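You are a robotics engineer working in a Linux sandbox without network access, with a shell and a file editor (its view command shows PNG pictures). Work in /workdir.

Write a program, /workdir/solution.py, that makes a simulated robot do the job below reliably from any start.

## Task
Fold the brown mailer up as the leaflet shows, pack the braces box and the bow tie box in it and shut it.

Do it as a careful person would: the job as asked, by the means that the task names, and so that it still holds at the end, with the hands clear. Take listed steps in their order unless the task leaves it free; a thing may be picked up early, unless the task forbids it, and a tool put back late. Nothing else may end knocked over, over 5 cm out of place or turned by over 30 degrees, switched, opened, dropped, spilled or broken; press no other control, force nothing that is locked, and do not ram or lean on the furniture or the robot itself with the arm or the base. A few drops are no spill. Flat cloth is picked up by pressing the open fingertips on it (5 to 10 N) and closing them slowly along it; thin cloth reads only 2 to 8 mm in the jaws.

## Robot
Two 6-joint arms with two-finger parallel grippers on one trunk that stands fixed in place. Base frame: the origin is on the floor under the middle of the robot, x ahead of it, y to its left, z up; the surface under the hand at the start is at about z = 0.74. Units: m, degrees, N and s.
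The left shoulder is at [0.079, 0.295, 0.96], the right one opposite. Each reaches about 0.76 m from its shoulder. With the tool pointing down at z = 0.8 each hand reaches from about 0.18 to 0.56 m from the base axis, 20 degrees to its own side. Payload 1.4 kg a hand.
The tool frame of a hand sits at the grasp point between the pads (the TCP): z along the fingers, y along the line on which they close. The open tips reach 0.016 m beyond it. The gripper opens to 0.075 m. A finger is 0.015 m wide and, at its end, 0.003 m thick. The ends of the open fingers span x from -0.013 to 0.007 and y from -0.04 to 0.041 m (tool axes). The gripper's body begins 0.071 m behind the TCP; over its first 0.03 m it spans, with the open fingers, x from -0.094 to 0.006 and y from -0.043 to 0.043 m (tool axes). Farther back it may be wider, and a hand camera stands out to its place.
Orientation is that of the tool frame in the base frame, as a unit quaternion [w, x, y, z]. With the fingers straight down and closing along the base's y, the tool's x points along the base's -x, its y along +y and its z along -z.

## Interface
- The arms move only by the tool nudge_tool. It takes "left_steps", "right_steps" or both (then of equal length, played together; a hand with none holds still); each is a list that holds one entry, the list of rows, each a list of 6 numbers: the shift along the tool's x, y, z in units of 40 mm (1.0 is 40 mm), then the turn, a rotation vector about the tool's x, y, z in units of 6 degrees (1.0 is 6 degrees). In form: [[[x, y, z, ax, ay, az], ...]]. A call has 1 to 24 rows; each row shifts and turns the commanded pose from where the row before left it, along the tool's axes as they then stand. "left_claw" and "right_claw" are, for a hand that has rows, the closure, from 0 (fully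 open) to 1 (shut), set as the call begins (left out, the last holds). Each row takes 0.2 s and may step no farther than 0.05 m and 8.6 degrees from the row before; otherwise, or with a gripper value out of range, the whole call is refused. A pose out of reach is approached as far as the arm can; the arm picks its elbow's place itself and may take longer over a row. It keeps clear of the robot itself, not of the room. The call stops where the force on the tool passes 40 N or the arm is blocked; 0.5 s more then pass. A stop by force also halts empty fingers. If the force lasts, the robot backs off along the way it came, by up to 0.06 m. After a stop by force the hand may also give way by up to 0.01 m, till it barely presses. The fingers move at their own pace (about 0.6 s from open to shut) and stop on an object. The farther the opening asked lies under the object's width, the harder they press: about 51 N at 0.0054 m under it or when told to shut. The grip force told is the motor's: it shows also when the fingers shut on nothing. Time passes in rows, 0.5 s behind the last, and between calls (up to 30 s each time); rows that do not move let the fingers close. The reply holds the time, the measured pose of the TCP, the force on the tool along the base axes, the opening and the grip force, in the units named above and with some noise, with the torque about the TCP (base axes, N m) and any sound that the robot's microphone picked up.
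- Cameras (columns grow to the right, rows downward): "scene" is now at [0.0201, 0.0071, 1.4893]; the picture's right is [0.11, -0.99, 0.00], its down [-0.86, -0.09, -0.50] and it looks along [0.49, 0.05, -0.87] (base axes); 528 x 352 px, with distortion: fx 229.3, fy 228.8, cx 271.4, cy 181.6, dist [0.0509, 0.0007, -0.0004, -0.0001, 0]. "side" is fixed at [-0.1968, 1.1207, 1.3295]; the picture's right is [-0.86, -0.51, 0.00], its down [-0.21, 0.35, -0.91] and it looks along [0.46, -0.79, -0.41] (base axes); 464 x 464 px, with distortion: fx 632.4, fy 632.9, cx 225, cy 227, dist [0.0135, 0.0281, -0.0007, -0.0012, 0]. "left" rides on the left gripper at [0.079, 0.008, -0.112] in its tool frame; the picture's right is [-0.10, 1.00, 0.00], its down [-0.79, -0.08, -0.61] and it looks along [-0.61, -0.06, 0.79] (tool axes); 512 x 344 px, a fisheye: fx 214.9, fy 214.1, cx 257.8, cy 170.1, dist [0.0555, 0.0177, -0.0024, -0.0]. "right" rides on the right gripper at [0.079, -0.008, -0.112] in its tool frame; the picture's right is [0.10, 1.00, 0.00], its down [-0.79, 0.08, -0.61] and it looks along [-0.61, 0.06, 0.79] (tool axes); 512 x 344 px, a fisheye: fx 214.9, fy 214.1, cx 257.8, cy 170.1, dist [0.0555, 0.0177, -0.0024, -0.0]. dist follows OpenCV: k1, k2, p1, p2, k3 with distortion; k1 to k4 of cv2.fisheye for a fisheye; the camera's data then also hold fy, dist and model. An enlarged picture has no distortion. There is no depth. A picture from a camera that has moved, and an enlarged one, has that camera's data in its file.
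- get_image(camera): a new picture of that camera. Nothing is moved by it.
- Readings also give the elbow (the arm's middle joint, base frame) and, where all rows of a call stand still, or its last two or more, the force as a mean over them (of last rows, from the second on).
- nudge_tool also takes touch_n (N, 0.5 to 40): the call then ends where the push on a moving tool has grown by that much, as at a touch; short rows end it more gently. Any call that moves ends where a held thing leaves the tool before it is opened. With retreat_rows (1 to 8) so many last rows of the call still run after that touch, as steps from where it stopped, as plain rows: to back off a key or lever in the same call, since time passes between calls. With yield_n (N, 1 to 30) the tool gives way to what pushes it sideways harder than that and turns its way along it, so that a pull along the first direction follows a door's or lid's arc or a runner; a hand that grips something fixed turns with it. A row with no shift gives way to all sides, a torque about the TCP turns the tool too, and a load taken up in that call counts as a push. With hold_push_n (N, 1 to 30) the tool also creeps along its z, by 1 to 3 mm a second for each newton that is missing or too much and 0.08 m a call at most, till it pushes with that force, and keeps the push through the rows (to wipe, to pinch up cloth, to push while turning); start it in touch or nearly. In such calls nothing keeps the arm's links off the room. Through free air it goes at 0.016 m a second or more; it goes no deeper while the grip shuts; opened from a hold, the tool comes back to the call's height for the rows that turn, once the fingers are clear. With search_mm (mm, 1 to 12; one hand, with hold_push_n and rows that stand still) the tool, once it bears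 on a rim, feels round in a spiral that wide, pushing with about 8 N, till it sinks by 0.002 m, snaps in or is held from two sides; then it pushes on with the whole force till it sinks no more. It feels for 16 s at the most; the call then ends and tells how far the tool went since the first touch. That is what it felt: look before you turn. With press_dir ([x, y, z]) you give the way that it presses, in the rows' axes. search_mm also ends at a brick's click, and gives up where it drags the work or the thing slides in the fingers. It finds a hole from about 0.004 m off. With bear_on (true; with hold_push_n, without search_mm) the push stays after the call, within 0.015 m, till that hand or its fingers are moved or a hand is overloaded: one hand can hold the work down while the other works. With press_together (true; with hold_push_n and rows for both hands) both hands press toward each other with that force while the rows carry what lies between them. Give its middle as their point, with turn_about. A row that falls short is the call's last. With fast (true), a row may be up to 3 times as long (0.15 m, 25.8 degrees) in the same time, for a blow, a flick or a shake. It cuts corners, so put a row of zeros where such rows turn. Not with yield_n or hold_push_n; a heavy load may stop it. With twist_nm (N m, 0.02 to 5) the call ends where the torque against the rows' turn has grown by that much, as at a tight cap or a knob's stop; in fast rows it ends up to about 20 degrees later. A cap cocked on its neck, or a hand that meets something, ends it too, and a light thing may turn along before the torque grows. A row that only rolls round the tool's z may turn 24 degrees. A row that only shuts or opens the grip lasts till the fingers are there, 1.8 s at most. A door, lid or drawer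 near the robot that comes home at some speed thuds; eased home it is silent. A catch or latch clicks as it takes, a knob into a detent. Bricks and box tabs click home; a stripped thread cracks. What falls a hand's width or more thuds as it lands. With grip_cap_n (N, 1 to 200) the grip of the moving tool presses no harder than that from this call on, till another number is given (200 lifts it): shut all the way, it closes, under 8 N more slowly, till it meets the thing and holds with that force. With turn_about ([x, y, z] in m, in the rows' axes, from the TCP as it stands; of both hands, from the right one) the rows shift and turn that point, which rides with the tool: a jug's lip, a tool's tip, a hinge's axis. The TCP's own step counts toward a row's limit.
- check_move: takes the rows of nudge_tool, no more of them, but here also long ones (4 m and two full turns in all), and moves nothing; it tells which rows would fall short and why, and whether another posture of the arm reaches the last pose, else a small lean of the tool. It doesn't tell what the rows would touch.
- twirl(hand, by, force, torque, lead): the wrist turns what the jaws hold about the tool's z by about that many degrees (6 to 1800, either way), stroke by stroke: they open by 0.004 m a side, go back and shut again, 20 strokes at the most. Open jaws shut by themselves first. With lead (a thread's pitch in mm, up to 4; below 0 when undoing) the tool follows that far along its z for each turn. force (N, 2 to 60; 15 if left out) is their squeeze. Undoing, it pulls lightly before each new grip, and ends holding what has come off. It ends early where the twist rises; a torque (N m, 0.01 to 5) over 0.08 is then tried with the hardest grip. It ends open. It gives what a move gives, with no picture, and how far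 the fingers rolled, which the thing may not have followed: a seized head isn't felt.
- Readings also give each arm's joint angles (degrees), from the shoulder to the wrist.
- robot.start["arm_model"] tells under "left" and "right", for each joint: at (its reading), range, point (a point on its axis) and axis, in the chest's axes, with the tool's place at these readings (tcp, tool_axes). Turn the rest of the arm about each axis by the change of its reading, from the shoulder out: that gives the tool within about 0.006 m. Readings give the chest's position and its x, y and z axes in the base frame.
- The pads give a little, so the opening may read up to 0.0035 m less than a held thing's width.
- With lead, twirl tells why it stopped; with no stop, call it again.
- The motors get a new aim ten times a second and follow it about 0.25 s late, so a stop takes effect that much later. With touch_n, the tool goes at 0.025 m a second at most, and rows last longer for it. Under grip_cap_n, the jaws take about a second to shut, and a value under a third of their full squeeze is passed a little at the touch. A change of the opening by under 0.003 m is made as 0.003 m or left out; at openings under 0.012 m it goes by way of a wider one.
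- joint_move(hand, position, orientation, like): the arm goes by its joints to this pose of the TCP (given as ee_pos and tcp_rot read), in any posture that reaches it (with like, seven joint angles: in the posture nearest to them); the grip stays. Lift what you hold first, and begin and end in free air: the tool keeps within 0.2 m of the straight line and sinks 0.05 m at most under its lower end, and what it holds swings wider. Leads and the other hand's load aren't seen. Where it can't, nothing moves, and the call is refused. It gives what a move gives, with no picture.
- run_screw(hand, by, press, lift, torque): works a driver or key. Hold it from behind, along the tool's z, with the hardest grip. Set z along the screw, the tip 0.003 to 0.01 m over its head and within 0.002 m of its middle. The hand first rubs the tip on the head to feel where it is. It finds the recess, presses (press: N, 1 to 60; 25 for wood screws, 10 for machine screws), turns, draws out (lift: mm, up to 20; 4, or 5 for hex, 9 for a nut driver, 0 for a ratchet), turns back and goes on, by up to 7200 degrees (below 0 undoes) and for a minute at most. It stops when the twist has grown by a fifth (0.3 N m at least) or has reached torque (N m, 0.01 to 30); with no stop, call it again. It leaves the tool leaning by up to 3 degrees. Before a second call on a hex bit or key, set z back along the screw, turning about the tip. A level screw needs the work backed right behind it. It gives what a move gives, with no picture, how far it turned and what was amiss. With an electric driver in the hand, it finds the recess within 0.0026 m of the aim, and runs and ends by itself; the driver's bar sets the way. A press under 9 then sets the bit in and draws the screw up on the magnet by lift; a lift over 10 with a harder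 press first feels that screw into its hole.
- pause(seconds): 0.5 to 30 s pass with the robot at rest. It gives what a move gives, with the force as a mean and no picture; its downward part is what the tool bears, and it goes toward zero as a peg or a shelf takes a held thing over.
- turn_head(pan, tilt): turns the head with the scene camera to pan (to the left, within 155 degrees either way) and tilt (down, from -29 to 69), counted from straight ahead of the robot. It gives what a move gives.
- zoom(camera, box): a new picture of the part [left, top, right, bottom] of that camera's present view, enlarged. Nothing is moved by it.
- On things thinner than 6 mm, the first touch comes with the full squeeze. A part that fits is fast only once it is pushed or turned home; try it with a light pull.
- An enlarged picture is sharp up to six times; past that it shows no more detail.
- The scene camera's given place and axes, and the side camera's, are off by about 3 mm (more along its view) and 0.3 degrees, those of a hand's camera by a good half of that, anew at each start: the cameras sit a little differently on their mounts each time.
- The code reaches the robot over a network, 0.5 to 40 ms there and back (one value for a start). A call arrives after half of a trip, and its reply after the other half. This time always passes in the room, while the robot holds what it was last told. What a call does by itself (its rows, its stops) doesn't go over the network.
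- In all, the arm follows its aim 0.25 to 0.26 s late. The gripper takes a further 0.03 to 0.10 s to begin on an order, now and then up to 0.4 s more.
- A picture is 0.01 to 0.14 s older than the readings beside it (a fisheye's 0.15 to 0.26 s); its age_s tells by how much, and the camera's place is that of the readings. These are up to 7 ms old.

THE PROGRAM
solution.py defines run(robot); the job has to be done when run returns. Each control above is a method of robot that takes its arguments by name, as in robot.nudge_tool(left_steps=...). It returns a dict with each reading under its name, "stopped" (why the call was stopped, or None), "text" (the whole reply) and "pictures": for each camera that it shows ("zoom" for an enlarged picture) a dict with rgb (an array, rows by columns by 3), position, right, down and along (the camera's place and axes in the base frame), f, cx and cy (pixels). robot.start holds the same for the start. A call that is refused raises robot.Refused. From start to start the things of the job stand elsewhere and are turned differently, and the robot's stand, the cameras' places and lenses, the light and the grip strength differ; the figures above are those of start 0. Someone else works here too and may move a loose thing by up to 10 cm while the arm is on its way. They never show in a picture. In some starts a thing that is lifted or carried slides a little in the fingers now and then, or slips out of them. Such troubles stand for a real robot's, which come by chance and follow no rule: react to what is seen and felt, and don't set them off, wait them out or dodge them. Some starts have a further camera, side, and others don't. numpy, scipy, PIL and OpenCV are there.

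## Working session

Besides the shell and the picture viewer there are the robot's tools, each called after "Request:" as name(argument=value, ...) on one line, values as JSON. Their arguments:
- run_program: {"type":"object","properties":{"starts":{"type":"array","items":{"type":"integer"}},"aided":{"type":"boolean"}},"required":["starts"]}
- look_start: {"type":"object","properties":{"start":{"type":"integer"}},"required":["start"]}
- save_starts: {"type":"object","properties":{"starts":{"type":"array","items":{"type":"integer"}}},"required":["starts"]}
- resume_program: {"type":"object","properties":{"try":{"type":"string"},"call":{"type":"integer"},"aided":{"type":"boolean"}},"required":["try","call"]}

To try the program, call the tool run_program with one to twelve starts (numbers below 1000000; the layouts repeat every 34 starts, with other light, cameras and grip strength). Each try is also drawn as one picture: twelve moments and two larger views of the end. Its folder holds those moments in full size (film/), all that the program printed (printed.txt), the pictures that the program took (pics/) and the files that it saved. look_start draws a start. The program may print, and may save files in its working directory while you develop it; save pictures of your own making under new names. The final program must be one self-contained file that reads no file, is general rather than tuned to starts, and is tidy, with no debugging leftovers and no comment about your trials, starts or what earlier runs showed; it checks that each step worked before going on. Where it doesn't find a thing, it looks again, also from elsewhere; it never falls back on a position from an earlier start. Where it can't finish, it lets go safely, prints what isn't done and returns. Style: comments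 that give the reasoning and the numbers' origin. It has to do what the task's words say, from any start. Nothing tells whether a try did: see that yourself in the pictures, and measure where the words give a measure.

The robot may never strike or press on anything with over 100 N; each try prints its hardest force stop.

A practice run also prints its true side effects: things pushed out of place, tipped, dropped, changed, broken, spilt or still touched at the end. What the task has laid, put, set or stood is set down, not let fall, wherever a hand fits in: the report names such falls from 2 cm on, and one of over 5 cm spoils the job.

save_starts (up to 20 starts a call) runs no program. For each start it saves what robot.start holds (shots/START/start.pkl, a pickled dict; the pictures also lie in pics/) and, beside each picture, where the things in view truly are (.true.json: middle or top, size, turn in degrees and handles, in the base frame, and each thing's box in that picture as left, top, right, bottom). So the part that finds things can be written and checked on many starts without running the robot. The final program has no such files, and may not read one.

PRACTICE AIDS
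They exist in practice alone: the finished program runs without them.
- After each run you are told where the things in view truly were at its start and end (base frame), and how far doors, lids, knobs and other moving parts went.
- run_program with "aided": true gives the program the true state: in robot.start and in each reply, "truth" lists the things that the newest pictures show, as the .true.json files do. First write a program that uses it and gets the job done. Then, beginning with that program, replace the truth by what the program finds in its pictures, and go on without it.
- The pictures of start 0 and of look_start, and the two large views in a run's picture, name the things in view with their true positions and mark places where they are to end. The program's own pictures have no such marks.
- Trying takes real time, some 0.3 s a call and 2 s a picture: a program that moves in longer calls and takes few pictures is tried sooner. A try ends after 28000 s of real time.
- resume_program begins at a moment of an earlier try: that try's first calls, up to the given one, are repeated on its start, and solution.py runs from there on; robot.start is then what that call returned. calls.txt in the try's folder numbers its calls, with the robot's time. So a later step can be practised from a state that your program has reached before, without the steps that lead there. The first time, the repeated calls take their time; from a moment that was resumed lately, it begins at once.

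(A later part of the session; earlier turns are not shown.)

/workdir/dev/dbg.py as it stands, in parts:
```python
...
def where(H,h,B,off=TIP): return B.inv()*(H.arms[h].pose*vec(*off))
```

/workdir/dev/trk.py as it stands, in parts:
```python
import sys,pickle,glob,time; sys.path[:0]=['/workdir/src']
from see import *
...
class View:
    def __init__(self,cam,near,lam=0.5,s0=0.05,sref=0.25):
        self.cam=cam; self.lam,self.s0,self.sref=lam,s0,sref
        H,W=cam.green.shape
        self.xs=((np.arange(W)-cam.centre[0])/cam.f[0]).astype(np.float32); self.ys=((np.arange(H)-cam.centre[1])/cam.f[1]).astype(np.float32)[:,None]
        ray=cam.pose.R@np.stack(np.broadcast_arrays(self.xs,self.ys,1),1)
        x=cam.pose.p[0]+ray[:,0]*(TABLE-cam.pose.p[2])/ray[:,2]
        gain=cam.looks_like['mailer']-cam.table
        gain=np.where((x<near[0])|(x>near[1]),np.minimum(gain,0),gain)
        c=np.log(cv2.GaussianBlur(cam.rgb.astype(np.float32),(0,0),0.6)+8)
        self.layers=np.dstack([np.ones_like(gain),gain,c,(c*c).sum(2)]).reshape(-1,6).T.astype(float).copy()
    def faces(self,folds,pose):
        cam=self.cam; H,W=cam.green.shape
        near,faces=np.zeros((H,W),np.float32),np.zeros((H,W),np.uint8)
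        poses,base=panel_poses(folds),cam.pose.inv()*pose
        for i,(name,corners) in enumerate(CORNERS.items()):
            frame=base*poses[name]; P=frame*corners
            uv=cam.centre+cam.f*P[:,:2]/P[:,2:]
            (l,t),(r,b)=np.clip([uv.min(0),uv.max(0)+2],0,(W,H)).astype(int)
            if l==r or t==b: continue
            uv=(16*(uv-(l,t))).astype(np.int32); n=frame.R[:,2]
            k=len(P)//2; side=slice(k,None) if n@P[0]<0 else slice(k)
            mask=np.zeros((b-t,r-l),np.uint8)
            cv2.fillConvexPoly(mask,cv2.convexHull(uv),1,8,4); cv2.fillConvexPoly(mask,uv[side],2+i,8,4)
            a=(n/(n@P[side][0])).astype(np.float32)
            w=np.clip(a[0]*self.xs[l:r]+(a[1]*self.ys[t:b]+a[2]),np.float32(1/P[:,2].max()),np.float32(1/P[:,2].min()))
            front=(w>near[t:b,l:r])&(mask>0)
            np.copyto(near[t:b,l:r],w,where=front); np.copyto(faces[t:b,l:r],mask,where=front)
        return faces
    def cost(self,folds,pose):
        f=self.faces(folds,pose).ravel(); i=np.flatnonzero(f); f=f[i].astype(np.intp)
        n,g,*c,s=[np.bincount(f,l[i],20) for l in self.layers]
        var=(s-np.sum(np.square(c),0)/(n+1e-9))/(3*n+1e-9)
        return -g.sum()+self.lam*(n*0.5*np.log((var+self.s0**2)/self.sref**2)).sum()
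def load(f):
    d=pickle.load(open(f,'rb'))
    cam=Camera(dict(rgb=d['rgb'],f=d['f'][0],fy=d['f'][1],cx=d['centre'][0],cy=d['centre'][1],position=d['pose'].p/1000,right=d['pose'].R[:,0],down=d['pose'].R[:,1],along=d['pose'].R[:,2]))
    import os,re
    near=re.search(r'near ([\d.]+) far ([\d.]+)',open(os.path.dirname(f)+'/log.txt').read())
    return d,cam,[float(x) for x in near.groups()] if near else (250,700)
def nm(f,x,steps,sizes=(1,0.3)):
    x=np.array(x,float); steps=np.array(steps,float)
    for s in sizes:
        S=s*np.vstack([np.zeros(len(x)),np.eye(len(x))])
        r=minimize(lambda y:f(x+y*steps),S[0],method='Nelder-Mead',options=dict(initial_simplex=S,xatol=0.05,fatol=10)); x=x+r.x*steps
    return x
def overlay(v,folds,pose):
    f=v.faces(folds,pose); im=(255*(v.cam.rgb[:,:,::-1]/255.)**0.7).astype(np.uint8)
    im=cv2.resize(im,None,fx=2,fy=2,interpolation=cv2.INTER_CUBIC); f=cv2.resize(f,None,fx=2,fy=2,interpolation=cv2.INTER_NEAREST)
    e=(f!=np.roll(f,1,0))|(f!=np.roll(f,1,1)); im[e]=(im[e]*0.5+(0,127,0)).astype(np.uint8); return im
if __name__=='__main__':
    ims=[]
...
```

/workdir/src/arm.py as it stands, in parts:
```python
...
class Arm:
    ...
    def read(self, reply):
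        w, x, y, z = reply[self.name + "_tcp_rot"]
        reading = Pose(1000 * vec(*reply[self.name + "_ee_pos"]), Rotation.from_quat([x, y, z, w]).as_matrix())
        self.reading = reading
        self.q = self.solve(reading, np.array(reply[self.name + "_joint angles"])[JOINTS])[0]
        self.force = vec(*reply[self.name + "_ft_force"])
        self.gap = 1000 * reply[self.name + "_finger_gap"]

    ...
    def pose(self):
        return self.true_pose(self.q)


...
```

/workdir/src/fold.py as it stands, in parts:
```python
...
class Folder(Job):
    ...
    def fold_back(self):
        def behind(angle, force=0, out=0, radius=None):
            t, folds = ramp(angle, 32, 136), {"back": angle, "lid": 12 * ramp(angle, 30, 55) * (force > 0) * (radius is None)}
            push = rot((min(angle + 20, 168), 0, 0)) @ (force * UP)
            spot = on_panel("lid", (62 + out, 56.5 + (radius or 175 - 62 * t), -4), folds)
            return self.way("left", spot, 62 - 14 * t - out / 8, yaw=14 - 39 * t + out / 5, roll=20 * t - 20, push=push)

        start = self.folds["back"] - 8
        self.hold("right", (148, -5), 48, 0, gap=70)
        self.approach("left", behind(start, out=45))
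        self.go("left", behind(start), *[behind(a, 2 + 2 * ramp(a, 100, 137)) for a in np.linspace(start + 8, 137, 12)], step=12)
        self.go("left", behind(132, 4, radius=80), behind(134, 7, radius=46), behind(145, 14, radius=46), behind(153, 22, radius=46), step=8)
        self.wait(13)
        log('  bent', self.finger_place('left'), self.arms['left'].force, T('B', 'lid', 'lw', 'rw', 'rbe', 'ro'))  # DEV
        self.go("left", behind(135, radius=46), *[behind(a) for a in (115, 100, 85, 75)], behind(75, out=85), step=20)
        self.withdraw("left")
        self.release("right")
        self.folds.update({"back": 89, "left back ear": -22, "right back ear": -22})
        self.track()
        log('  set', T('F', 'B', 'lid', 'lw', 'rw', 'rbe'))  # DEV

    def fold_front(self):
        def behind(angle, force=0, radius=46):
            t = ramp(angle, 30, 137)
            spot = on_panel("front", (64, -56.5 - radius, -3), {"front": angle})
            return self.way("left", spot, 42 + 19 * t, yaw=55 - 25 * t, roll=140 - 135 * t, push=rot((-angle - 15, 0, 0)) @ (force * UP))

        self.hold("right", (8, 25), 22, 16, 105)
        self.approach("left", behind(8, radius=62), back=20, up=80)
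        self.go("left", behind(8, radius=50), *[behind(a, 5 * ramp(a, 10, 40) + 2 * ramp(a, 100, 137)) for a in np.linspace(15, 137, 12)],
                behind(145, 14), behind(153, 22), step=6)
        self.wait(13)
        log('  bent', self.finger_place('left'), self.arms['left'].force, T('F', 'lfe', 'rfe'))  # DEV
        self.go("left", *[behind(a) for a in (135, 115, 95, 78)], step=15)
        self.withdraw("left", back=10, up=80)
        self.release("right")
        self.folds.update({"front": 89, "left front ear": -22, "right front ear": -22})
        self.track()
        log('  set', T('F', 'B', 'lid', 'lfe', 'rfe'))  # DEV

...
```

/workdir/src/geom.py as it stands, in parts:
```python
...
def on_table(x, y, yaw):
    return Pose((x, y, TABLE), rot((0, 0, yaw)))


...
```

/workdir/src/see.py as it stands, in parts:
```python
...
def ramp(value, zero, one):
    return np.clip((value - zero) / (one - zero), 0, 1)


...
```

View /workdir/v/m.png

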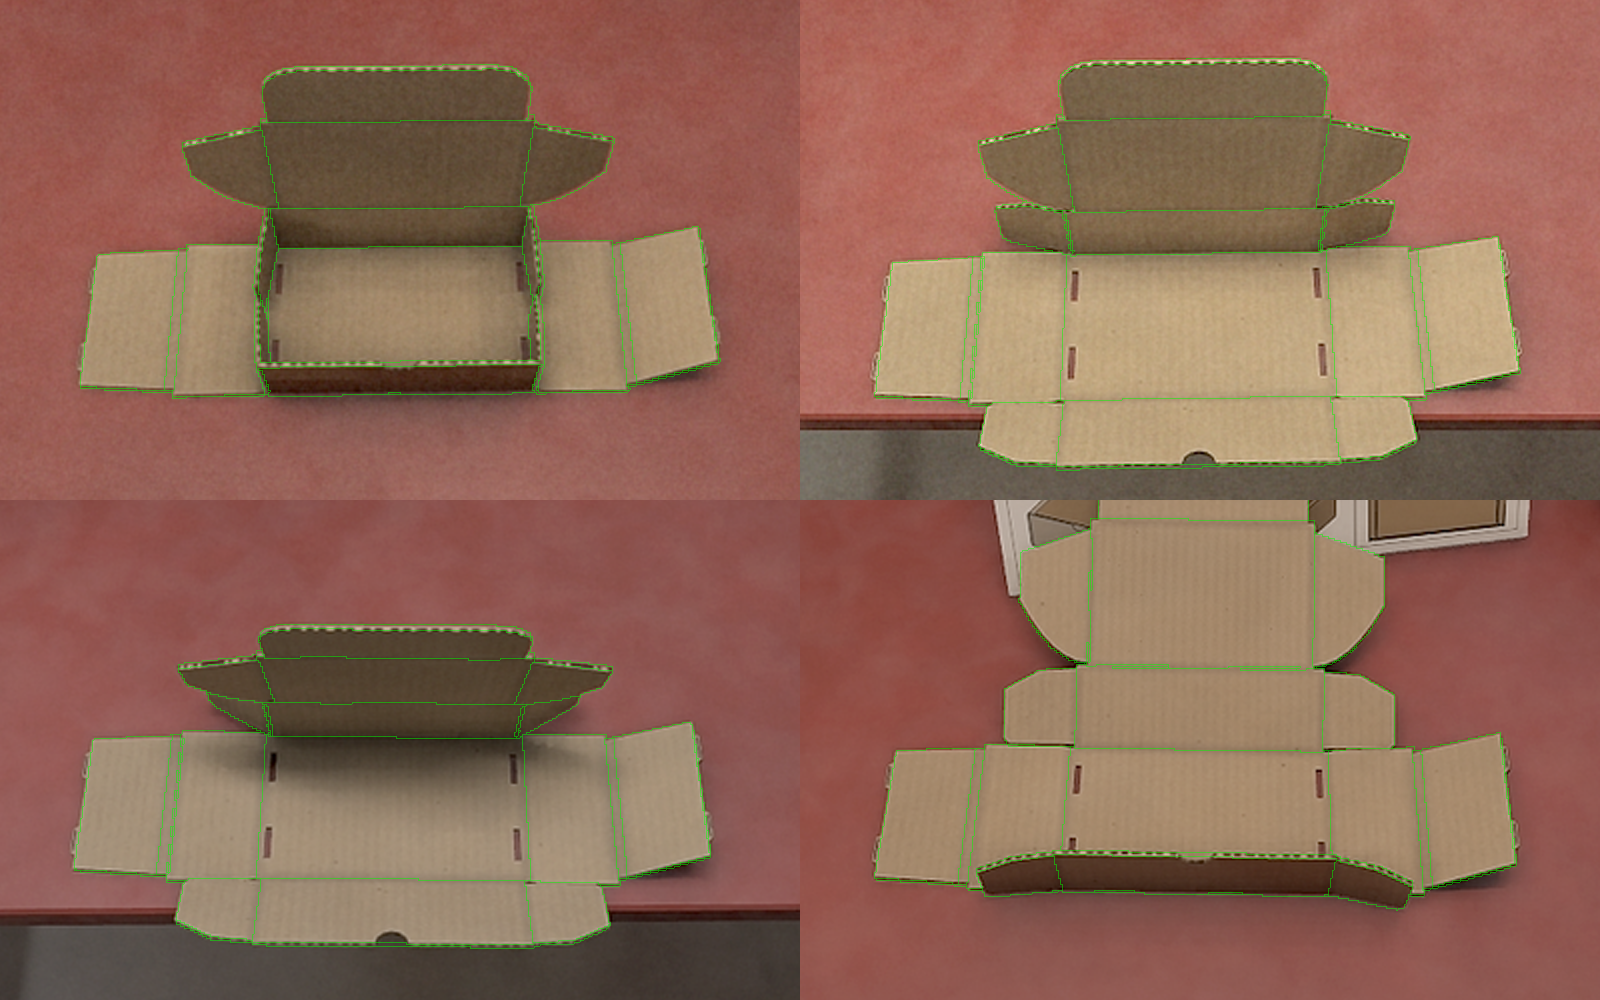

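```bash
cd /workdir; cat > dev/trk2.py <<'E'
from trk import *
RANGE={'front':(0,110),'back':(0,110),'lid':(-70,95),'tuck':(-10,110),'ear':(-60,110),'wing':(-20,120),'wall':(0,100),'top':(0,100)}
def measure(v,folds,pose,creases):
    x=np.array([*pose.p[:2],pose.yaw]+[folds.get(c,0) for c in creases],float); x0=x.copy()
    def cost(x): return v.cost({**folds,**dict(zip(creases,x[3:]))},on_table(*x[:3]))+2*np.abs(x-x0).sum()
    E=np.eye(len(x)); ways=[E[0],E[1],E[2]/2]+list(E[3:])
    for i,c in enumerate(creases):
        if PANELS[c][0] in creases and c in('lid','tuck'): ways.append(E[3+creases.index(PANELS[c][0])]-1.4*E[3+i])
    best=cost(x); n=0
    def scan(way,offs):
        nonlocal x,best,n
        for y in [x+o*way for o in offs]:
            c=cost(y); n+=1
            if c<best: best,x=c,y
    for size in (6,3,1.5,0.7):
        for rep in range(6):
            before=best
            for k,way in enumerate(ways):
                if size==6 and rep<2 and 3<=k<len(x):
                    lo,hi=RANGE[creases[k-3].split()[-1]]; scan(way,np.arange(lo,hi,5)-x[k])
                else: scan(way,(-size,size))
            if best>before-20: break
    return x,best,n
if __name__=='__main__':
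    rng=np.random.default_rng(0)
    AB=['front','back','lid','left front ear','right front ear','left back ear','right back ear']
    for f in sys.argv[1:]:
        d,cam,near=load(f); t=d['true']; A=d['angles']
        if A.get('front',0)<5 or t['tilt']>3: continue
        v=View(cam,near); tr=np.array([1000*t['centre'][0],1000*t['centre'][1],t['yaw']])
        F=dict(d['folds']); t0=time.time(); cr=[c for c in AB if c in A]
        x,c,n=measure(v,F,on_table(*(tr+rng.normal(size=3)*(8,8,2))),cr)
        y=nm(lambda x:v.cost(A,on_table(*x)),tr,(6,6,2))
        print(f[5:],(x[:3]-y).round(1),np.array([A[c] for c in cr]).round().astype(int),(x[3:]-[A[c] for c in cr]).round().astype(int),round(c-v.cost(A,on_table(*y))),n,flush=True)
E
cd dev; ls ../runs/08[03]_start*/d_*.pkl | sed 's/^..\///' > /tmp/fl; cd ..; (PYTHONPATH=dev OMP_NUM_THREADS=1 python3 dev/trk2.py $(head -56 /tmp/fl) > /tmp/o1 &  PYTHONPATH=dev OMP_NUM_THREADS=1 python3 dev/trk2.py $(tail -n +57 /tmp/fl) > /tmp/o2; wait); cat /tmp/o1 /tmp/o2
```

```text
Traceback (most recent call last):
  File "/workdir/dev/trk2.py", line 1, in <module>
    from trk import *
  File "/workdir/dev/trk.py", line 2, in <module>
    from see import *
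  File "/workdir/src/see.py", line 1, in <module>
    from arm import *
  File "/workdir/src/arm.py", line 1, in <module>
    from geom import *
  File "/workdir/src/geom.py", line 4, in <module>
    import cv2
ModuleNotFoundError: No module named 'cv2'
Traceback (most recent call last):
  File "/workdir/dev/trk2.py", line 1, in <module>
    from trk import *
  File "/workdir/dev/trk.py", line 2, in <module>
    from see import *
  File "/workdir/src/see.py", line 1, in <module>
    from arm import *
  File "/workdir/src/arm.py", line 1, in <module>
    from geom import *
  File "/workdir/src/geom.py", line 4, in <module>
    import cv2
ModuleNotFoundError: No module named 'cv2'
```

```bash
cd /workdir; (OMP_NUM_THREADS=1 python3 dev/trk2.py $(head -56 /tmp/fl) > /tmp/o1 &  OMP_NUM_THREADS=1 python3 dev/trk2.py $(tail -n +57 /tmp/fl) > /tmp/o2; wait); cat /tmp/o1 /tmp/o2 | sed 's/start//; s/.pkl//; s/  */ /g'
```

```text
080_1/d_221 [-6. 0.4 -0. ] [10 4 -1 0 1 1 1] [ 20 5 -7 -3 0 0 -17] 252 640
080_1/d_233 [-0.3 -1. 0.4] [10 4 -1 0 1 1 1] [ 12 -2 1 0 7 1 -34] -666 750
080_1/d_246 [-0.9 1. -0.5] [10 5 -1 0 1 1 1] [14 -6 2 -9 -6 -8 1] -5614 574
080_2/d_213 [-3. 0.3 0.1] [10 2 -1 0 1 1 1] [ 18 -2 0 -7 -11 3 5] -2177 618
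080_2/d_225 [-5.7 0.3 1.5] [17 3 0 0 1 1 1] [ 17 -2 -3 1 12 0 -45] -3266 640
080_2/d_239 [-1.8 0.6 -0.2] [16 2 0 0 1 1 1] [13 -6 4 -8 -7 -3 -1] -5888 684
080_2/d_252 [ 0.2 -0. -0.1] [16 3 0 0 1 1 1] [ 10 -10 8 -5 -5 -2 -3] -6644 662
080_29/d_324 [ 5. -2.5 0.9] [10 4 -1 0 0 1 1] [ 6 -13 12 0 -18 1 -16] -605 706
080_29/d_336 [ 0.8 1.5 -0.4] [10 6 -1 0 0 1 1] [ 11 -3 3 -13 -10 -9 2] 441 816
080_29/d_349 [ 1. -0.5 0.4] [10 6 -1 0 0 1 1] [ 12 -9 6 -11 -12 -1 -7] -5956 596
080_29/d_368 [0.1 0.1 0.2] [17 6 -1 0 0 1 1] [ 9 -2 1 -5 -9 3 1] -579 596
083_1/d_213 [2.1 0.3 0.1] [ 26 96 11 1 0 -30 -31] [ 6 2 -2 -5 0 36 2] -561 640
083_19/d_256 [ 3.6 -2.9 0.7] [24 22 -2 1 0 0 0] [ 5 -8 6 -6 -13 0 -15] -386 640
083_19/d_269 [ 5.1 2.3 -0.7] [24 25 -1 1 0 0 0] [ 3 -16 16 -13 -9 -6 -1] 306 618
083_19/d_284 [1.5 0.1 0.1] [ 86 25 -1 -6 -12 0 0] [ -3 -6 5 1 2 -8 -12] 40 706
083_19/d_317 [ 1.8 -1.2 0.6] [87 26 -1 86 88 0 0] [ -3 -9 10 3 -22 1 -13] -798 750
083_29/d_254 [-0.8 -0.1 -0.2] [ 26 89 2 0 0 -16 -16] [10 -1 2 -6 -6 0 0] -1429 684
083_29/d_267 [0.3 0.5 0. ] [ 26 88 1 0 0 -16 -16] [ 7 -2 4 -5 -6 13 14] -1198 640
083_29/d_282 [ 3.2 0.6 -0.4] [ 85 88 1 -1 -7 -16 -16] [-4 0 3 -1 2 21 14] 1546 750
083_29/d_315 [ 2.2 -0.7 0.6] [ 85 88 1 86 86 -16 -16] [-4 -1 3 2 3 13 16] 434 640
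083_29/d_329 [1.4 0.1 0.1] [ 85 87 1 86 86 -16 -16] [-4 0 2 3 1 1 13] -525 618
083_29/d_363 [-5.4 0. -0.3] [85 89 1 86 86 85 81] [ 4 -6 7 1 2 0 1] 3426 552
083_3/d_220 [ 6.4 0.5 -2.2] [ 25 94 1 1 0 -30 -32] [ 0 15 -19 -16 -2 42 41] 3559 640
083_3/d_233 [-0.8 0.2 0.1] [ 25 93 1 1 0 -30 -32] [ 8 0 1 -5 -5 -3 0] -999 640
083_3/d_248 [13.9 -0.3 0.2] [ 84 91 0 -1 -1 -30 -32] [-30 13 -13 6 4 9 47] 9486 706
083_3/d_281 [-0.5 -0.2 0.5] [ 84 91 0 85 88 -30 -32] [ 0 1 0 3 9 25 2] 1074 728
083_3/d_295 [0.5 0.9 0.1] [ 84 91 0 85 88 -30 -32] [-1 0 1 2 4 2 1] 46 772
083_3/d_329 [ 0.6 1.3 -0.1] [84 92 0 85 88 82 84] [-2 0 1 3 2 2 0] -458 706
083_9/d_246 [-2. 0.1 1.1] [ 25 98 25 1 1 -28 -29] [ 11 15 0 -2 -9 -18 3] -1927 618
083_9/d_259 [1.2 0.4 0.3] [ 25 96 25 1 1 -28 -29] [ 5 -6 36 -4 -8 6 8] -4908 662
083_9/d_274 [1.3 0.1 0.6] [ 10 107 26 1 1 -45 -45] [ 9 0 -3 -9 -12 -2 36] 90 662
083_9/d_307 [-7.5 2.1 3.4] [ 10 106 26 1 1 -45 -45] [ 18 2 21 2 -16 52 6] 1350 596
```

```bash
cd /workdir; cat > dev/trk3.py <<'E'
from trk2 import *
AB=['front','back','lid','left front ear','right front ear','left back ear','right back ear']; ims=[]
for f in sys.argv[1:]:
    d,cam,near=load('runs/'+f); t=d['true']; A=d['angles']; v=View(cam,near); tr=np.array([1000*t['centre'][0],1000*t['centre'][1],t['yaw']])
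    y=nm(lambda x:v.cost(A,on_table(*x)),tr,(6,6,2)); x,c,n=measure(v,A,on_table(*y),AB); print(x[:3]-y,x[3:]-[A[c] for c in AB],c-v.cost(A,on_table(*y)))
    g=np.repeat(np.clip(128+127*v.layers[1].reshape(cam.green.shape),0,255).astype(np.uint8)[...,None],3,2)
    ims.append(np.hstack([overlay(v,{**A,**dict(zip(AB,x[3:]))},on_table(*x[:3]))[120:620,130:930],cv2.resize(g,None,fx=2,fy=2)[120:620,130:930]]))
cv2.imwrite('v/m.png',np.vstack(ims))
E
python3 dev/trk3.py 083_start3/d_233.pkl 080_start2/d_252.pkl
```

```text
[-0.7  0.   0. ] [ 8.2  0.2 -0.3 -5.7 -5.1 -2.2 -0.7] -1538.951408961184
[0. 0. 0.] [10.4 -4.3 -1.  -5.4 -4.4 -6.6 -8.4] -6906.538133957853
```

View /workdir/v/m.png

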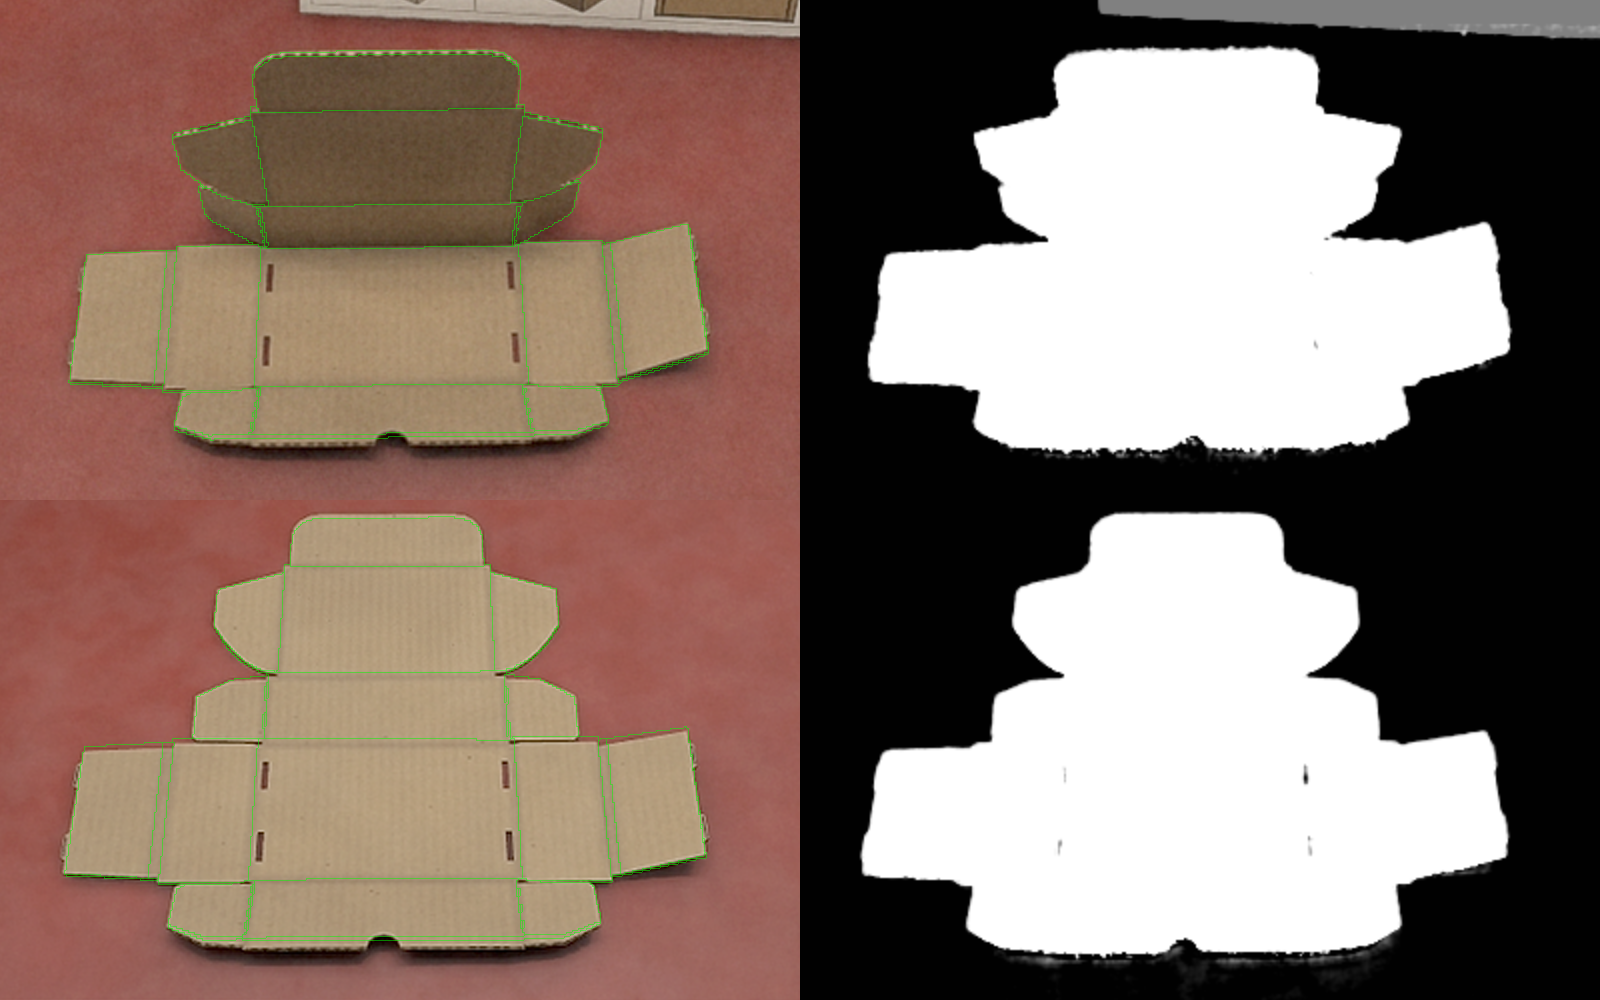

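```bash
cd /workdir; python3 - <<'E'
s=open('dev/trk.py').read()
a=s.index("        c=np.log(cv2"); b=s.index("    def faces")
s=s[:a]+'''        c=np.log(cam.rgb.astype(np.float32).sum(2)+24); g=lambda i,s:cv2.GaussianBlur(i,(0,0),s)
        self.gain=gain.ravel(); self.shade=g(c,0.6).ravel(); self.dashes=ramp(g(abs(g(c,0.6)-g(c,2)),1),0.03,0.10).ravel()
        self.layers=[0,self.dashes*2-1]
'''+s[b:]
a=s.index("        n,g,*c,s="); b=s.index("def load")
s=s[:a]+'''        c=self.shade[i]; mean=np.bincount(f,c)/(np.bincount(f)+1e-9)
        r=(c-mean[f].astype(np.float32))/self.s0
        return -self.gain[i].sum()-self.lam*np.where(f==1,self.dashes[i],1/(1+r*r)).sum()
'''+s[b:]
s=s.replace("lam=0.5,s0=0.05","lam=float(os.environ.get('LAM',1)),s0=float(os.environ.get('S0',0.2))").replace("import sys,","import os,sys,")
open('dev/trk.py','w').write(s)
E
python3 dev/trk3.py 083_start3/d_329.pkl 080_start2/d_252.pkl; cat > dev/TT <<'E'
cd /workdir; (OMP_NUM_THREADS=1 python3 dev/trk2.py $(sed -n '1~2p' /tmp/fl) > /tmp/o1 &  OMP_NUM_THREADS=1 python3 dev/trk2.py $(sed -n '2~2p' /tmp/fl) > /tmp/o2; wait); cat /tmp/o1 /tmp/o2 | sort | sed 's/start//; s/.pkl//; s/  */ /g'
E
grep -E '083|080_start2/' /tmp/fl > /tmp/f2; mv /tmp/f2 /tmp/fl; bash dev/TT
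```

```text
[0. 0. 0.] [-1.5 -0.7  1.   2.9  3.2  1.5  2.1] -140.92750000000524
[0. 0. 0.] [ 3.2 -5.8  3.4 -2.7 -0.9  0.9 -0.1] -1767.984375
080_2/d_213 [-4. -0.3 0.2] [10 2 -1 0 1 1 1] [ 7 3 -6 1 2 0 7] 694 618
080_2/d_225 [-2.8 -0.6 0.6] [17 3 0 0 1 1 1] [ 3 -2 0 9 7 1 1] -295 618
080_2/d_239 [-3.6 0.7 -0.4] [16 2 0 0 1 1 1] [ 7 -2 0 -1 0 1 5] -565 596
080_2/d_252 [-0.4 0.7 -0.4] [16 3 0 0 1 1 1] [ 2 -5 3 -2 0 -4 1] -1283 684
083_1/d_213 [ 1.5 -0.2 0.4] [ 26 96 11 1 0 -30 -31] [-3 2 -2 1 0 4 4] 241 662
083_19/d_256 [ 1.2 -1.9 0.9] [24 22 -2 1 0 0 0] [-2 -2 3 3 -5 9 -6] 840 640
083_19/d_269 [1.2 0.1 0.4] [24 25 -1 1 0 0 0] [-2 17 2 0 -4 -9 15] -386 706
083_19/d_284 [ 1. 0.7 -0. ] [ 86 25 -1 -6 -12 0 0] [-2 17 2 0 1 -6 -3] -410 662
083_19/d_317 [0.7 0.9 0.2] [87 26 -1 86 88 0 0] [-2 19 3 2 0 -9 17] -468 662
083_29/d_254 [-1.7 -0.2 -0. ] [ 26 89 2 0 0 -16 -16] [ 3 -2 1 1 0 0 -2] 206 640
083_29/d_267 [-0.9 0.1 0.1] [ 26 88 1 0 0 -16 -16] [ 1 -1 1 0 0 -2 -1] 234 618
083_29/d_282 [ 0. -0.2 -0.1] [ 85 88 1 -1 -7 -16 -16] [-2 0 1 0 2 1 -1] 209 618
083_29/d_315 [ 1.4 -0.2 0.4] [ 85 88 1 86 86 -16 -16] [-2 1 -1 0 2 0 3] 220 574
083_29/d_329 [-0.3 0.1 0.1] [ 85 87 1 86 86 -16 -16] [-2 0 1 0 1 0 0] 76 640
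083_29/d_363 [ 1. -0.2 -0. ] [85 89 1 86 86 85 81] [-2 1 -2 -1 3 0 2] 7 596
083_3/d_220 [ 2.1 -0.3 0.3] [ 25 94 1 1 0 -30 -32] [-4 4 -5 -1 1 3 4] 791 662
083_3/d_233 [1.3 0.3 0. ] [ 25 93 1 1 0 -30 -32] [-2 2 -2 0 0 1 2] 369 640
083_3/d_248 [-0.2 0.3 0. ] [ 84 91 0 -1 -1 -30 -32] [ 0 1 -1 -1 0 0 1] 192 662
083_3/d_281 [ 0.5 -0. 0. ] [ 84 91 0 85 88 -30 -32] [-2 1 -2 1 0 0 2] 61 618
083_3/d_295 [0.6 0.5 0. ] [ 84 91 0 85 88 -30 -32] [-3 4 -5 2 1 0 2] 109 640
083_3/d_329 [-0.7 0.2 -0. ] [84 92 0 85 88 82 84] [-1 -1 0 2 2 2 1] 115 618
083_9/d_246 [1.2 0.2 0.1] [ 25 98 25 1 1 -28 -29] [ -2 -57 -25 -1 -2 20 33] 1384 596
083_9/d_259 [ 0.4 0.9 -0.1] [ 25 96 25 1 1 -28 -29] [ -1 -13 51 -1 -1 12 10] -2746 574
083_9/d_274 [0.5 0.6 0.1] [ 10 107 26 1 1 -45 -45] [ -2 -62 -25 1 -4 35 44] -1584 684
083_9/d_307 [0.4 0.3 0.4] [ 10 106 26 1 1 -45 -45] [ -1 -17 -27 -1 -4 42 23] -616 574
```

View /workdir/v/m.png

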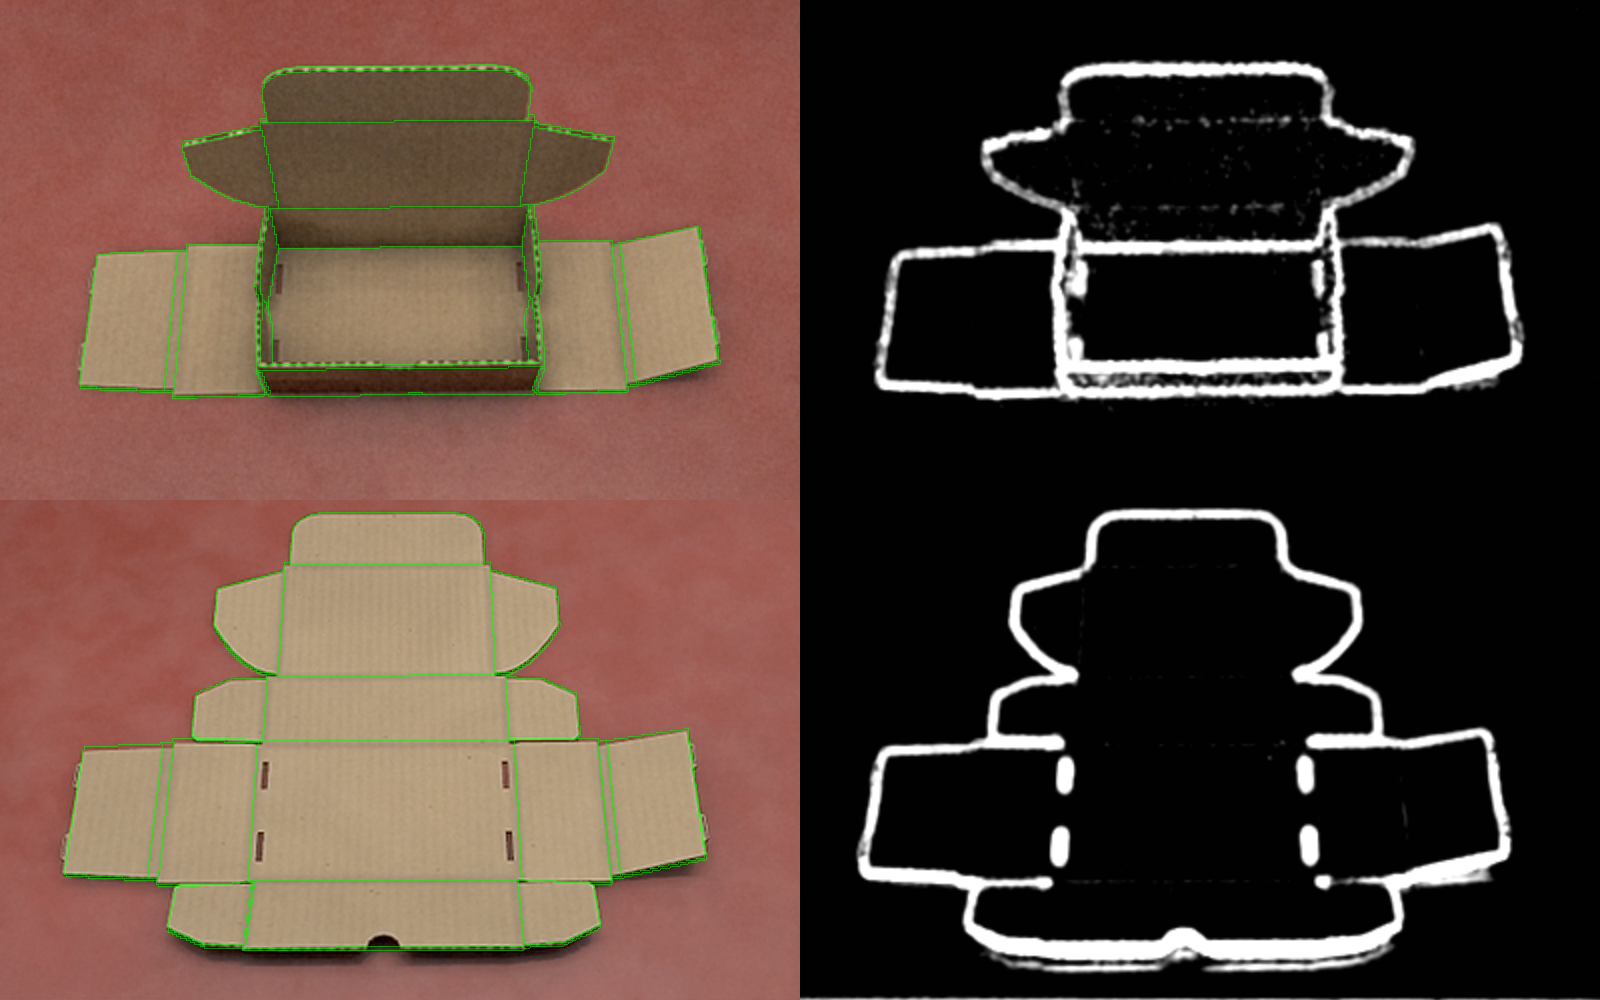

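```bash
cd /workdir; python3 - <<'E'
s=open('dev/trk.py').read()
a=s.index("        gain=cam.looks_like"); b=s.index("        c=np.log(cam.rgb")
s=s[:a]+'''        card=cam.looks_like['mailer']; blue=np.log(cam.blue_red/cam.green_red)
        own=np.median(blue[(card>0.9)&(x>near[0])&(x<near[1])&(abs(self.xs-self.xs.mean())<0.6*np.ptp(self.xs)/2)])
        card=card*ramp(blue-own,0.18,0.10)
        gain=np.where((x<near[0])|(x>near[1]),1,2)*card-1.5
'''+s[b:]
s=s.replace("self.layers=[0,self.dashes*2-1]","self.layers=[0,self.gain+0.5]")
open('dev/trk.py','w').write(s)
s=open('dev/trk2.py').read()
a=s.index("def measure"); b=s.index("if __name__")
s=s[:a]+'''def measure(v,folds,pose,creases):
    x=np.array([*pose.p[:2],pose.yaw]+[folds.get(c,0) for c in creases],float); x0=x.copy(); n=0
    def cost(x):
        nonlocal n; n+=1
        return v.cost({**folds,**dict(zip(creases,x[3:]))},on_table(*x[:3]))+2*np.abs(x-x0).sum()
    x[:3]=nm(lambda y:cost(np.r_[y,x[3:]]),x[:3],(6,6,2),(1,))
    for size in (1,0.5):
        for k,c in enumerate(creases,3):
            x=min([x]+[np.r_[x[:k],a,x[k+1:]] for a in np.arange(*RANGE[c.split()[-1]],5)],key=cost)
        x=nm(cost,x,[3,3,1]+[5]*len(creases),(size,))
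    return x,cost(x),n
'''+s[b:]
s=s.replace("cr=[c for c in AB if c in A]","cr=[c for c in os.environ['CR'].split(',') if c in A]; F={**F,**{c:A[c]+rng.normal()*2 for c in A if c not in cr}}")
open('dev/trk2.py','w').write(s)
E
CR='back,lid,front' bash dev/TT;  CR='left front ear,right front ear,left back ear,right back ear' bash dev/TT | grep 083
```

```text
080_2/d_213 [-1.1 0.3 0.4] [ 2 -1 10] [-2 1 4] -832 435
080_2/d_225 [-1.1 0.8 0.3] [ 3 0 17] [-3 0 4] -1632 445
080_2/d_239 [-1.4 -0. 0.2] [ 2 0 16] [-4 2 4] -1613 407
080_2/d_252 [-0.7 0.5 -0.1] [ 3 0 16] [-5 2 4] -2278 406
083_1/d_213 [0.7 0.5 0.1] [96 11 26] [ 8 -11 0] 572 433
083_19/d_256 [-0.7 -0.4 0.1] [22 -2 24] [-1 2 1] 338 434
083_19/d_269 [ 0.1 -0.4 0.4] [25 -1 24] [-2 2 0] 345 428
083_19/d_284 [ 1. -0.2 0.2] [25 -1 86] [-1 -1 -1] 125 391
083_19/d_317 [ 0.3 0.2 -0.1] [26 -1 87] [-3 2 -1] -15 409
083_29/d_254 [-1. -0.1 0.4] [89 2 26] [ 0 -1 2] 9 411
083_29/d_267 [-0. 0.2 -0.5] [88 1 26] [ 1 -1 0] 382 434
083_29/d_282 [ 0.7 0.3 -0.4] [88 1 85] [ 0 1 -2] 228 400
083_29/d_315 [ 1.9 -0.3 0.2] [88 1 85] [ 1 0 -2] 548 436
083_29/d_329 [ 2. -0.5 0.1] [87 1 85] [ 1 -1 -3] 518 459
083_29/d_363 [ 0.2 0.3 -0.3] [89 1 85] [ 0 0 -1] 60 463
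083_3/d_220 [-1.5 -0.7 0.1] [94 1 25] [ 0 -1 3] -81 397
083_3/d_233 [-1.3 -0.4 -0.1] [93 1 25] [ 1 -1 2] 352 441
083_3/d_248 [-0.9 -0.7 -0. ] [91 0 84] [ 0 1 -1] 362 444
083_3/d_281 [ 0.3 0.5 -0. ] [91 0 84] [ 0 1 -1] 167 442
083_3/d_295 [ 0.5 0.2 -0.3] [91 0 84] [ 0 1 -2] 178 429
083_3/d_329 [ 0.1 -0.2 0. ] [92 0 84] [ 0 -1 -2] 62 445
083_9/d_246 [ 1.3 -0.9 -0.7] [98 25 25] [ 4 18 -1] -679 435
083_9/d_259 [ 0.5 0.5 -0.3] [96 25 25] [-11 59 -1] -2307 494
083_9/d_274 [-0.3 -0.5 0.1] [107 26 10] [-1 0 0] -402 452
083_9/d_307 [-43.5 8.2 -0.2] [106 26 10] [ 3 -17 114] 8889 495
083_1/d_213 [-0.9 0.5 -0.1] [ 1 0 -30 -31] [-1 1 -1 -1] 319 519
083_19/d_256 [-0.7 -0.4 0.2] [1 0 0 0] [1 0 0 0] 262 546
083_19/d_269 [-0.3 0.4 -0.1] [1 0 0 0] [-1 0 0 -5] 1111 586
083_19/d_284 [ 0.4 0.7 -0.2] [ -6 -12 0 0] [-1 1 -3 -5] 1233 522
083_19/d_317 [-0.5 0.9 -0.6] [86 88 0 0] [ 3 -1 -4 1] 1217 538
083_29/d_254 [1.1 0.2 0.7] [ 0 0 -16 -16] [ 2 0 -2 2] 4196 534
083_29/d_267 [-3.2 -0.5 0. ] [ 0 0 -16 -16] [ 0 0 -3 -4] 1428 494
083_29/d_282 [-1.4 -0.4 0.6] [ -1 -7 -16 -16] [-1 -3 0 0] 2083 551
083_29/d_315 [ 0.1 -0.6 0.5] [ 86 86 -16 -16] [-1 3 0 1] 787 573
083_29/d_329 [-0.1 -0.5 0.3] [ 86 86 -16 -16] [ 0 1 -1 -1] 1001 562
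083_29/d_363 [-1.5 -0.2 -0.1] [86 86 85 81] [0 4 0 3] 556 579
083_3/d_220 [ 1.6 -0.1 0.4] [ 1 0 -30 -32] [0 0 0 2] 664 532
083_3/d_233 [-1.2 -0.1 0.1] [ 1 0 -30 -32] [-1 0 -2 0] 1571 592
083_3/d_248 [-1. -0.1 0.3] [ -1 -1 -30 -32] [-1 -2 -2 1] 1749 559
083_3/d_281 [ 0.8 -1.5 0.7] [ 85 88 -30 -32] [ 0 4 -1 2] 1096 505
083_3/d_295 [ 0.6 -0.8 0.4] [ 85 88 -30 -32] [0 2 0 2] 1046 527
083_3/d_329 [-1.2 0.4 -0.1] [85 88 82 84] [5 4 2 2] 3229 533
083_9/d_246 [-0.5 -0.2 0.1] [ 1 1 -28 -29] [0 0 0 1] 235 529
083_9/d_259 [2.4 0.1 0. ] [ 1 1 -28 -29] [0 0 3 3] 1155 561
083_9/d_274 [-0.4 0.5 -0.1] [ 1 1 -45 -45] [-2 -1 0 0] 23 538
083_9/d_307 [-1.1 -0.2 0.4] [ 1 1 -45 -45] [ 1 -1 -1 0] 800 546
```

```bash
cd /workdir; grep -h '~~.*joint_move' runs/0[78]*/log.txt /dev/null | sort | uniq | head -20; grep -il 'moved by\|someone\|disturb' runs/*/printed.txt | head; sed -n '/rolled/,$p' runs/083_start3/log.txt | cut -c1-200; for r in 081_start3 082_start3 079_start0; do echo "# $r"; grep -v '~~' runs/$r/log.txt | cut -c1-170 | head -24; done
```

```text
   ~~ 288 joint_move [  0. -28.   0.] 0.0 fold_ears:202/hold:14/approach:153
   ~~ 471 joint_move [ 42. -97. -67.] -25.0 close_lid:52/withdraw:157/rest:23
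  rolled [380,9,0 y-90 t0] ro=90 rt=98 ri=57 rfe=90 rbe=90 F=86 B=88
   ~~ 356 nudge_tool [6. 0. 0.] 1.0 lock_side:251
  pressed 12.3 [91.3 21.9  6. ] [-10.5  -1.1  34.9] ro=89.7 rt=70.0 ri=106.7 [389,10,0 y-86 t0] F=85 B=88 0
  pressed 11.700000000000001 [90.2 20.2  4.4] [-4.5 -0.4 27.4] ro=89.8 rt=69.6 ri=108.9 [389,12,0 y-86 t0] F=84 B=86 0
   ~~ 367 nudge_tool [4. 1. 1.] 0.0 lock_side:259
   >> 367 stopped in row 1 (right hand): the force on the tool passed its limit  []
STOPPED side_right stopped in row 1 (right hand): the force on the tool passed its limit at 40 N (the readings are from after the stop); the commanded pose is now the measured one ['side:58', 'lock_si
# 081_start3
  hold [28.   1.2  0.1] [-1.3  1.4 21. ]
0 [214.9  -0.   24.1] [ 1.2 -3.  -1.4] [ 0.8  0.9 19.6] [27.7  1.2  0.2] [381,3,0 y-90 t0] ro=6 rt=5 ri=5 lo=0
1 [215.1  -0.1  24.2] [ 2.6 -2.5 -0.3] [ 0.1  0.9 20.5] [27.7  1.2  0.2] [381,3,0 y-90 t0] ro=6 rt=6 ri=5 lo=0
2 [215.1   0.   23. ] [ 2.  -2.9 -0.6] [ 0.2  0.6 20.7] [27.8  1.2  0.2] [381,3,0 y-90 t0] ro=6 rt=6 ri=5 lo=0
3 [212.2  -0.3  23.2] [-0.4 -3.3  0.8] [ 0.2  0.7 20.8] [27.8  1.2  0.2] [381,3,0 y-90 t0] ro=7 rt=6 ri=5 lo=0
4 [207.2  -0.1  24.3] [ 2.4 -3.1 -1.5] [-0.6 -0.1 20.2] [27.8  1.2  0.2] [381,3,0 y-90 t0] ro=9 rt=6 ri=5 lo=0
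5 [205.1  -0.6  22.1] [-1.8 -2.1  0.9] [ 0.1 -0.6 20.3] [27.8  1.3  0.2] [381,3,0 y-90 t0] ro=9 rt=6 ri=5 lo=0
6 [201.    0.   22.2] [-0.2 -0.9  1. ] [-0.7 -0.2 20.8] [27.8  1.3  0.2] [381,3,0 y-90 t0] ro=10 rt=6 ri=5 lo=0
7 [200.  -0.  19.] [ 0.4 -3.8  0.9] [-0.5  0.4 20. ] [27.8  1.3  0.2] [381,3,0 y-90 t0] ro=9 rt=6 ri=6 lo=0
8 [192.3   0.2  18.5] [ 0.4 -0.2  0.5] [-0.1  0.3 20.5] [27.8  1.3  0.2] [381,3,0 y-90 t0] ro=10 rt=6 ri=5 lo=0
== sc call 202 t 184
# 082_start3
# 079_start0
  hold [37.4 20.8 -7.8] [-0.5 -0.4 26.4]
  pinched 2.2 [374,8,0 y-90 t0] ro=6 rt=30 ri=-1 lo=1 lt=-0 li=0
  raised [375,8,1 y-89 t0] ro=74 rt=20 ri=-2 rfe=88 rbe=86 F=87 B=82
  let go [375,8,0 y-89 t0] ro=39 rt=27 ri=1 rfe=86 rbe=80 F=87 B=82
  rolled [375,8,0 y-89 t0] ro=89 rt=72 ri=85 rfe=89 rbe=89 F=87 B=81
  squeezed 8 9.0 [88.9 25.1 23.7] ro=90.0 rt=68.6 ri=111.4
  pressed 4 9.4 [88.9 27.3 16.9] [-3.3 -1.7 10.8] ro=90.0 rt=69.1 ri=110.9 [375,8,0 y-89 t0] F=86 B=82 0
  pressed 8 9.4 [89.  27.1 13.7] [-3.4 -0.4 21.1] ro=90.0 rt=70.9 ri=109.2 [375,8,0 y-89 t0] F=86 B=82 0
  pressed 14 9.4 [90.8 23.9  9.3] [-4.3 -0.3 26.3] ro=89.9 rt=74.8 ri=105.4 [375,8,0 y-89 t0] F=86 B=83 0
  pressed 20 9.4 [92.6 21.5  5.6] [-4.5  0.4 24.5] ro=89.7 rt=79.3 ri=101.0 [375,8,0 y-89 t0] F=86 B=83 0
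   >> 365  ['heard: click, click']
  away [375,8,0 y-89 t0] ro=90 rt=84 ri=95
  track [378.    5.2 -88.5] [376,7,0 y-89 t0] 
  set ro=89.5 rt=84.5 ri=94.8 [376,7,0 y-89 t0] F=88 B=88
== side_right call 372 t 578
  grip 8.6 [ 91.5 -17.7  19.1] [376,5,1 y-89 t0] 
  lifted [215.8   0.   -2.4] [376,5,1 y-88 t0] ro=90 rt=85 ri=96 lo=6 lt=5 li=5
  lifted [215.    0.   -2.4] [376,4,1 y-88 t0] ro=90 rt=85 ri=96 lo=6 lt=6 li=6
  pinched 2.2 [376,4,1 y-88 t0] ro=90 rt=85 ri=96 lo=9 lt=12 li=13
  raised [377,4,2 y-89 t1] lo=76 lt=8 li=8 lfe=88 lbe=88 F=88 B=88
  let go [376,4,1 y-88 t0] lo=40 lt=1 li=1 lfe=85 lbe=84 F=88 B=88
  rolled [377,4,0 y-88 t0] lo=90 lt=99 li=56 lfe=90 lbe=90 F=88 B=88
   >> 404 stopped in row 2 (left hand): the held thing left the tool; the comman ['heard: click, click']
  squeezed 8 9.0 [86.7 26.3 25.3] lo=89.7 lt=81.6 li=98.8grep: runs/082_start3/log.txt: No such file or directory
```

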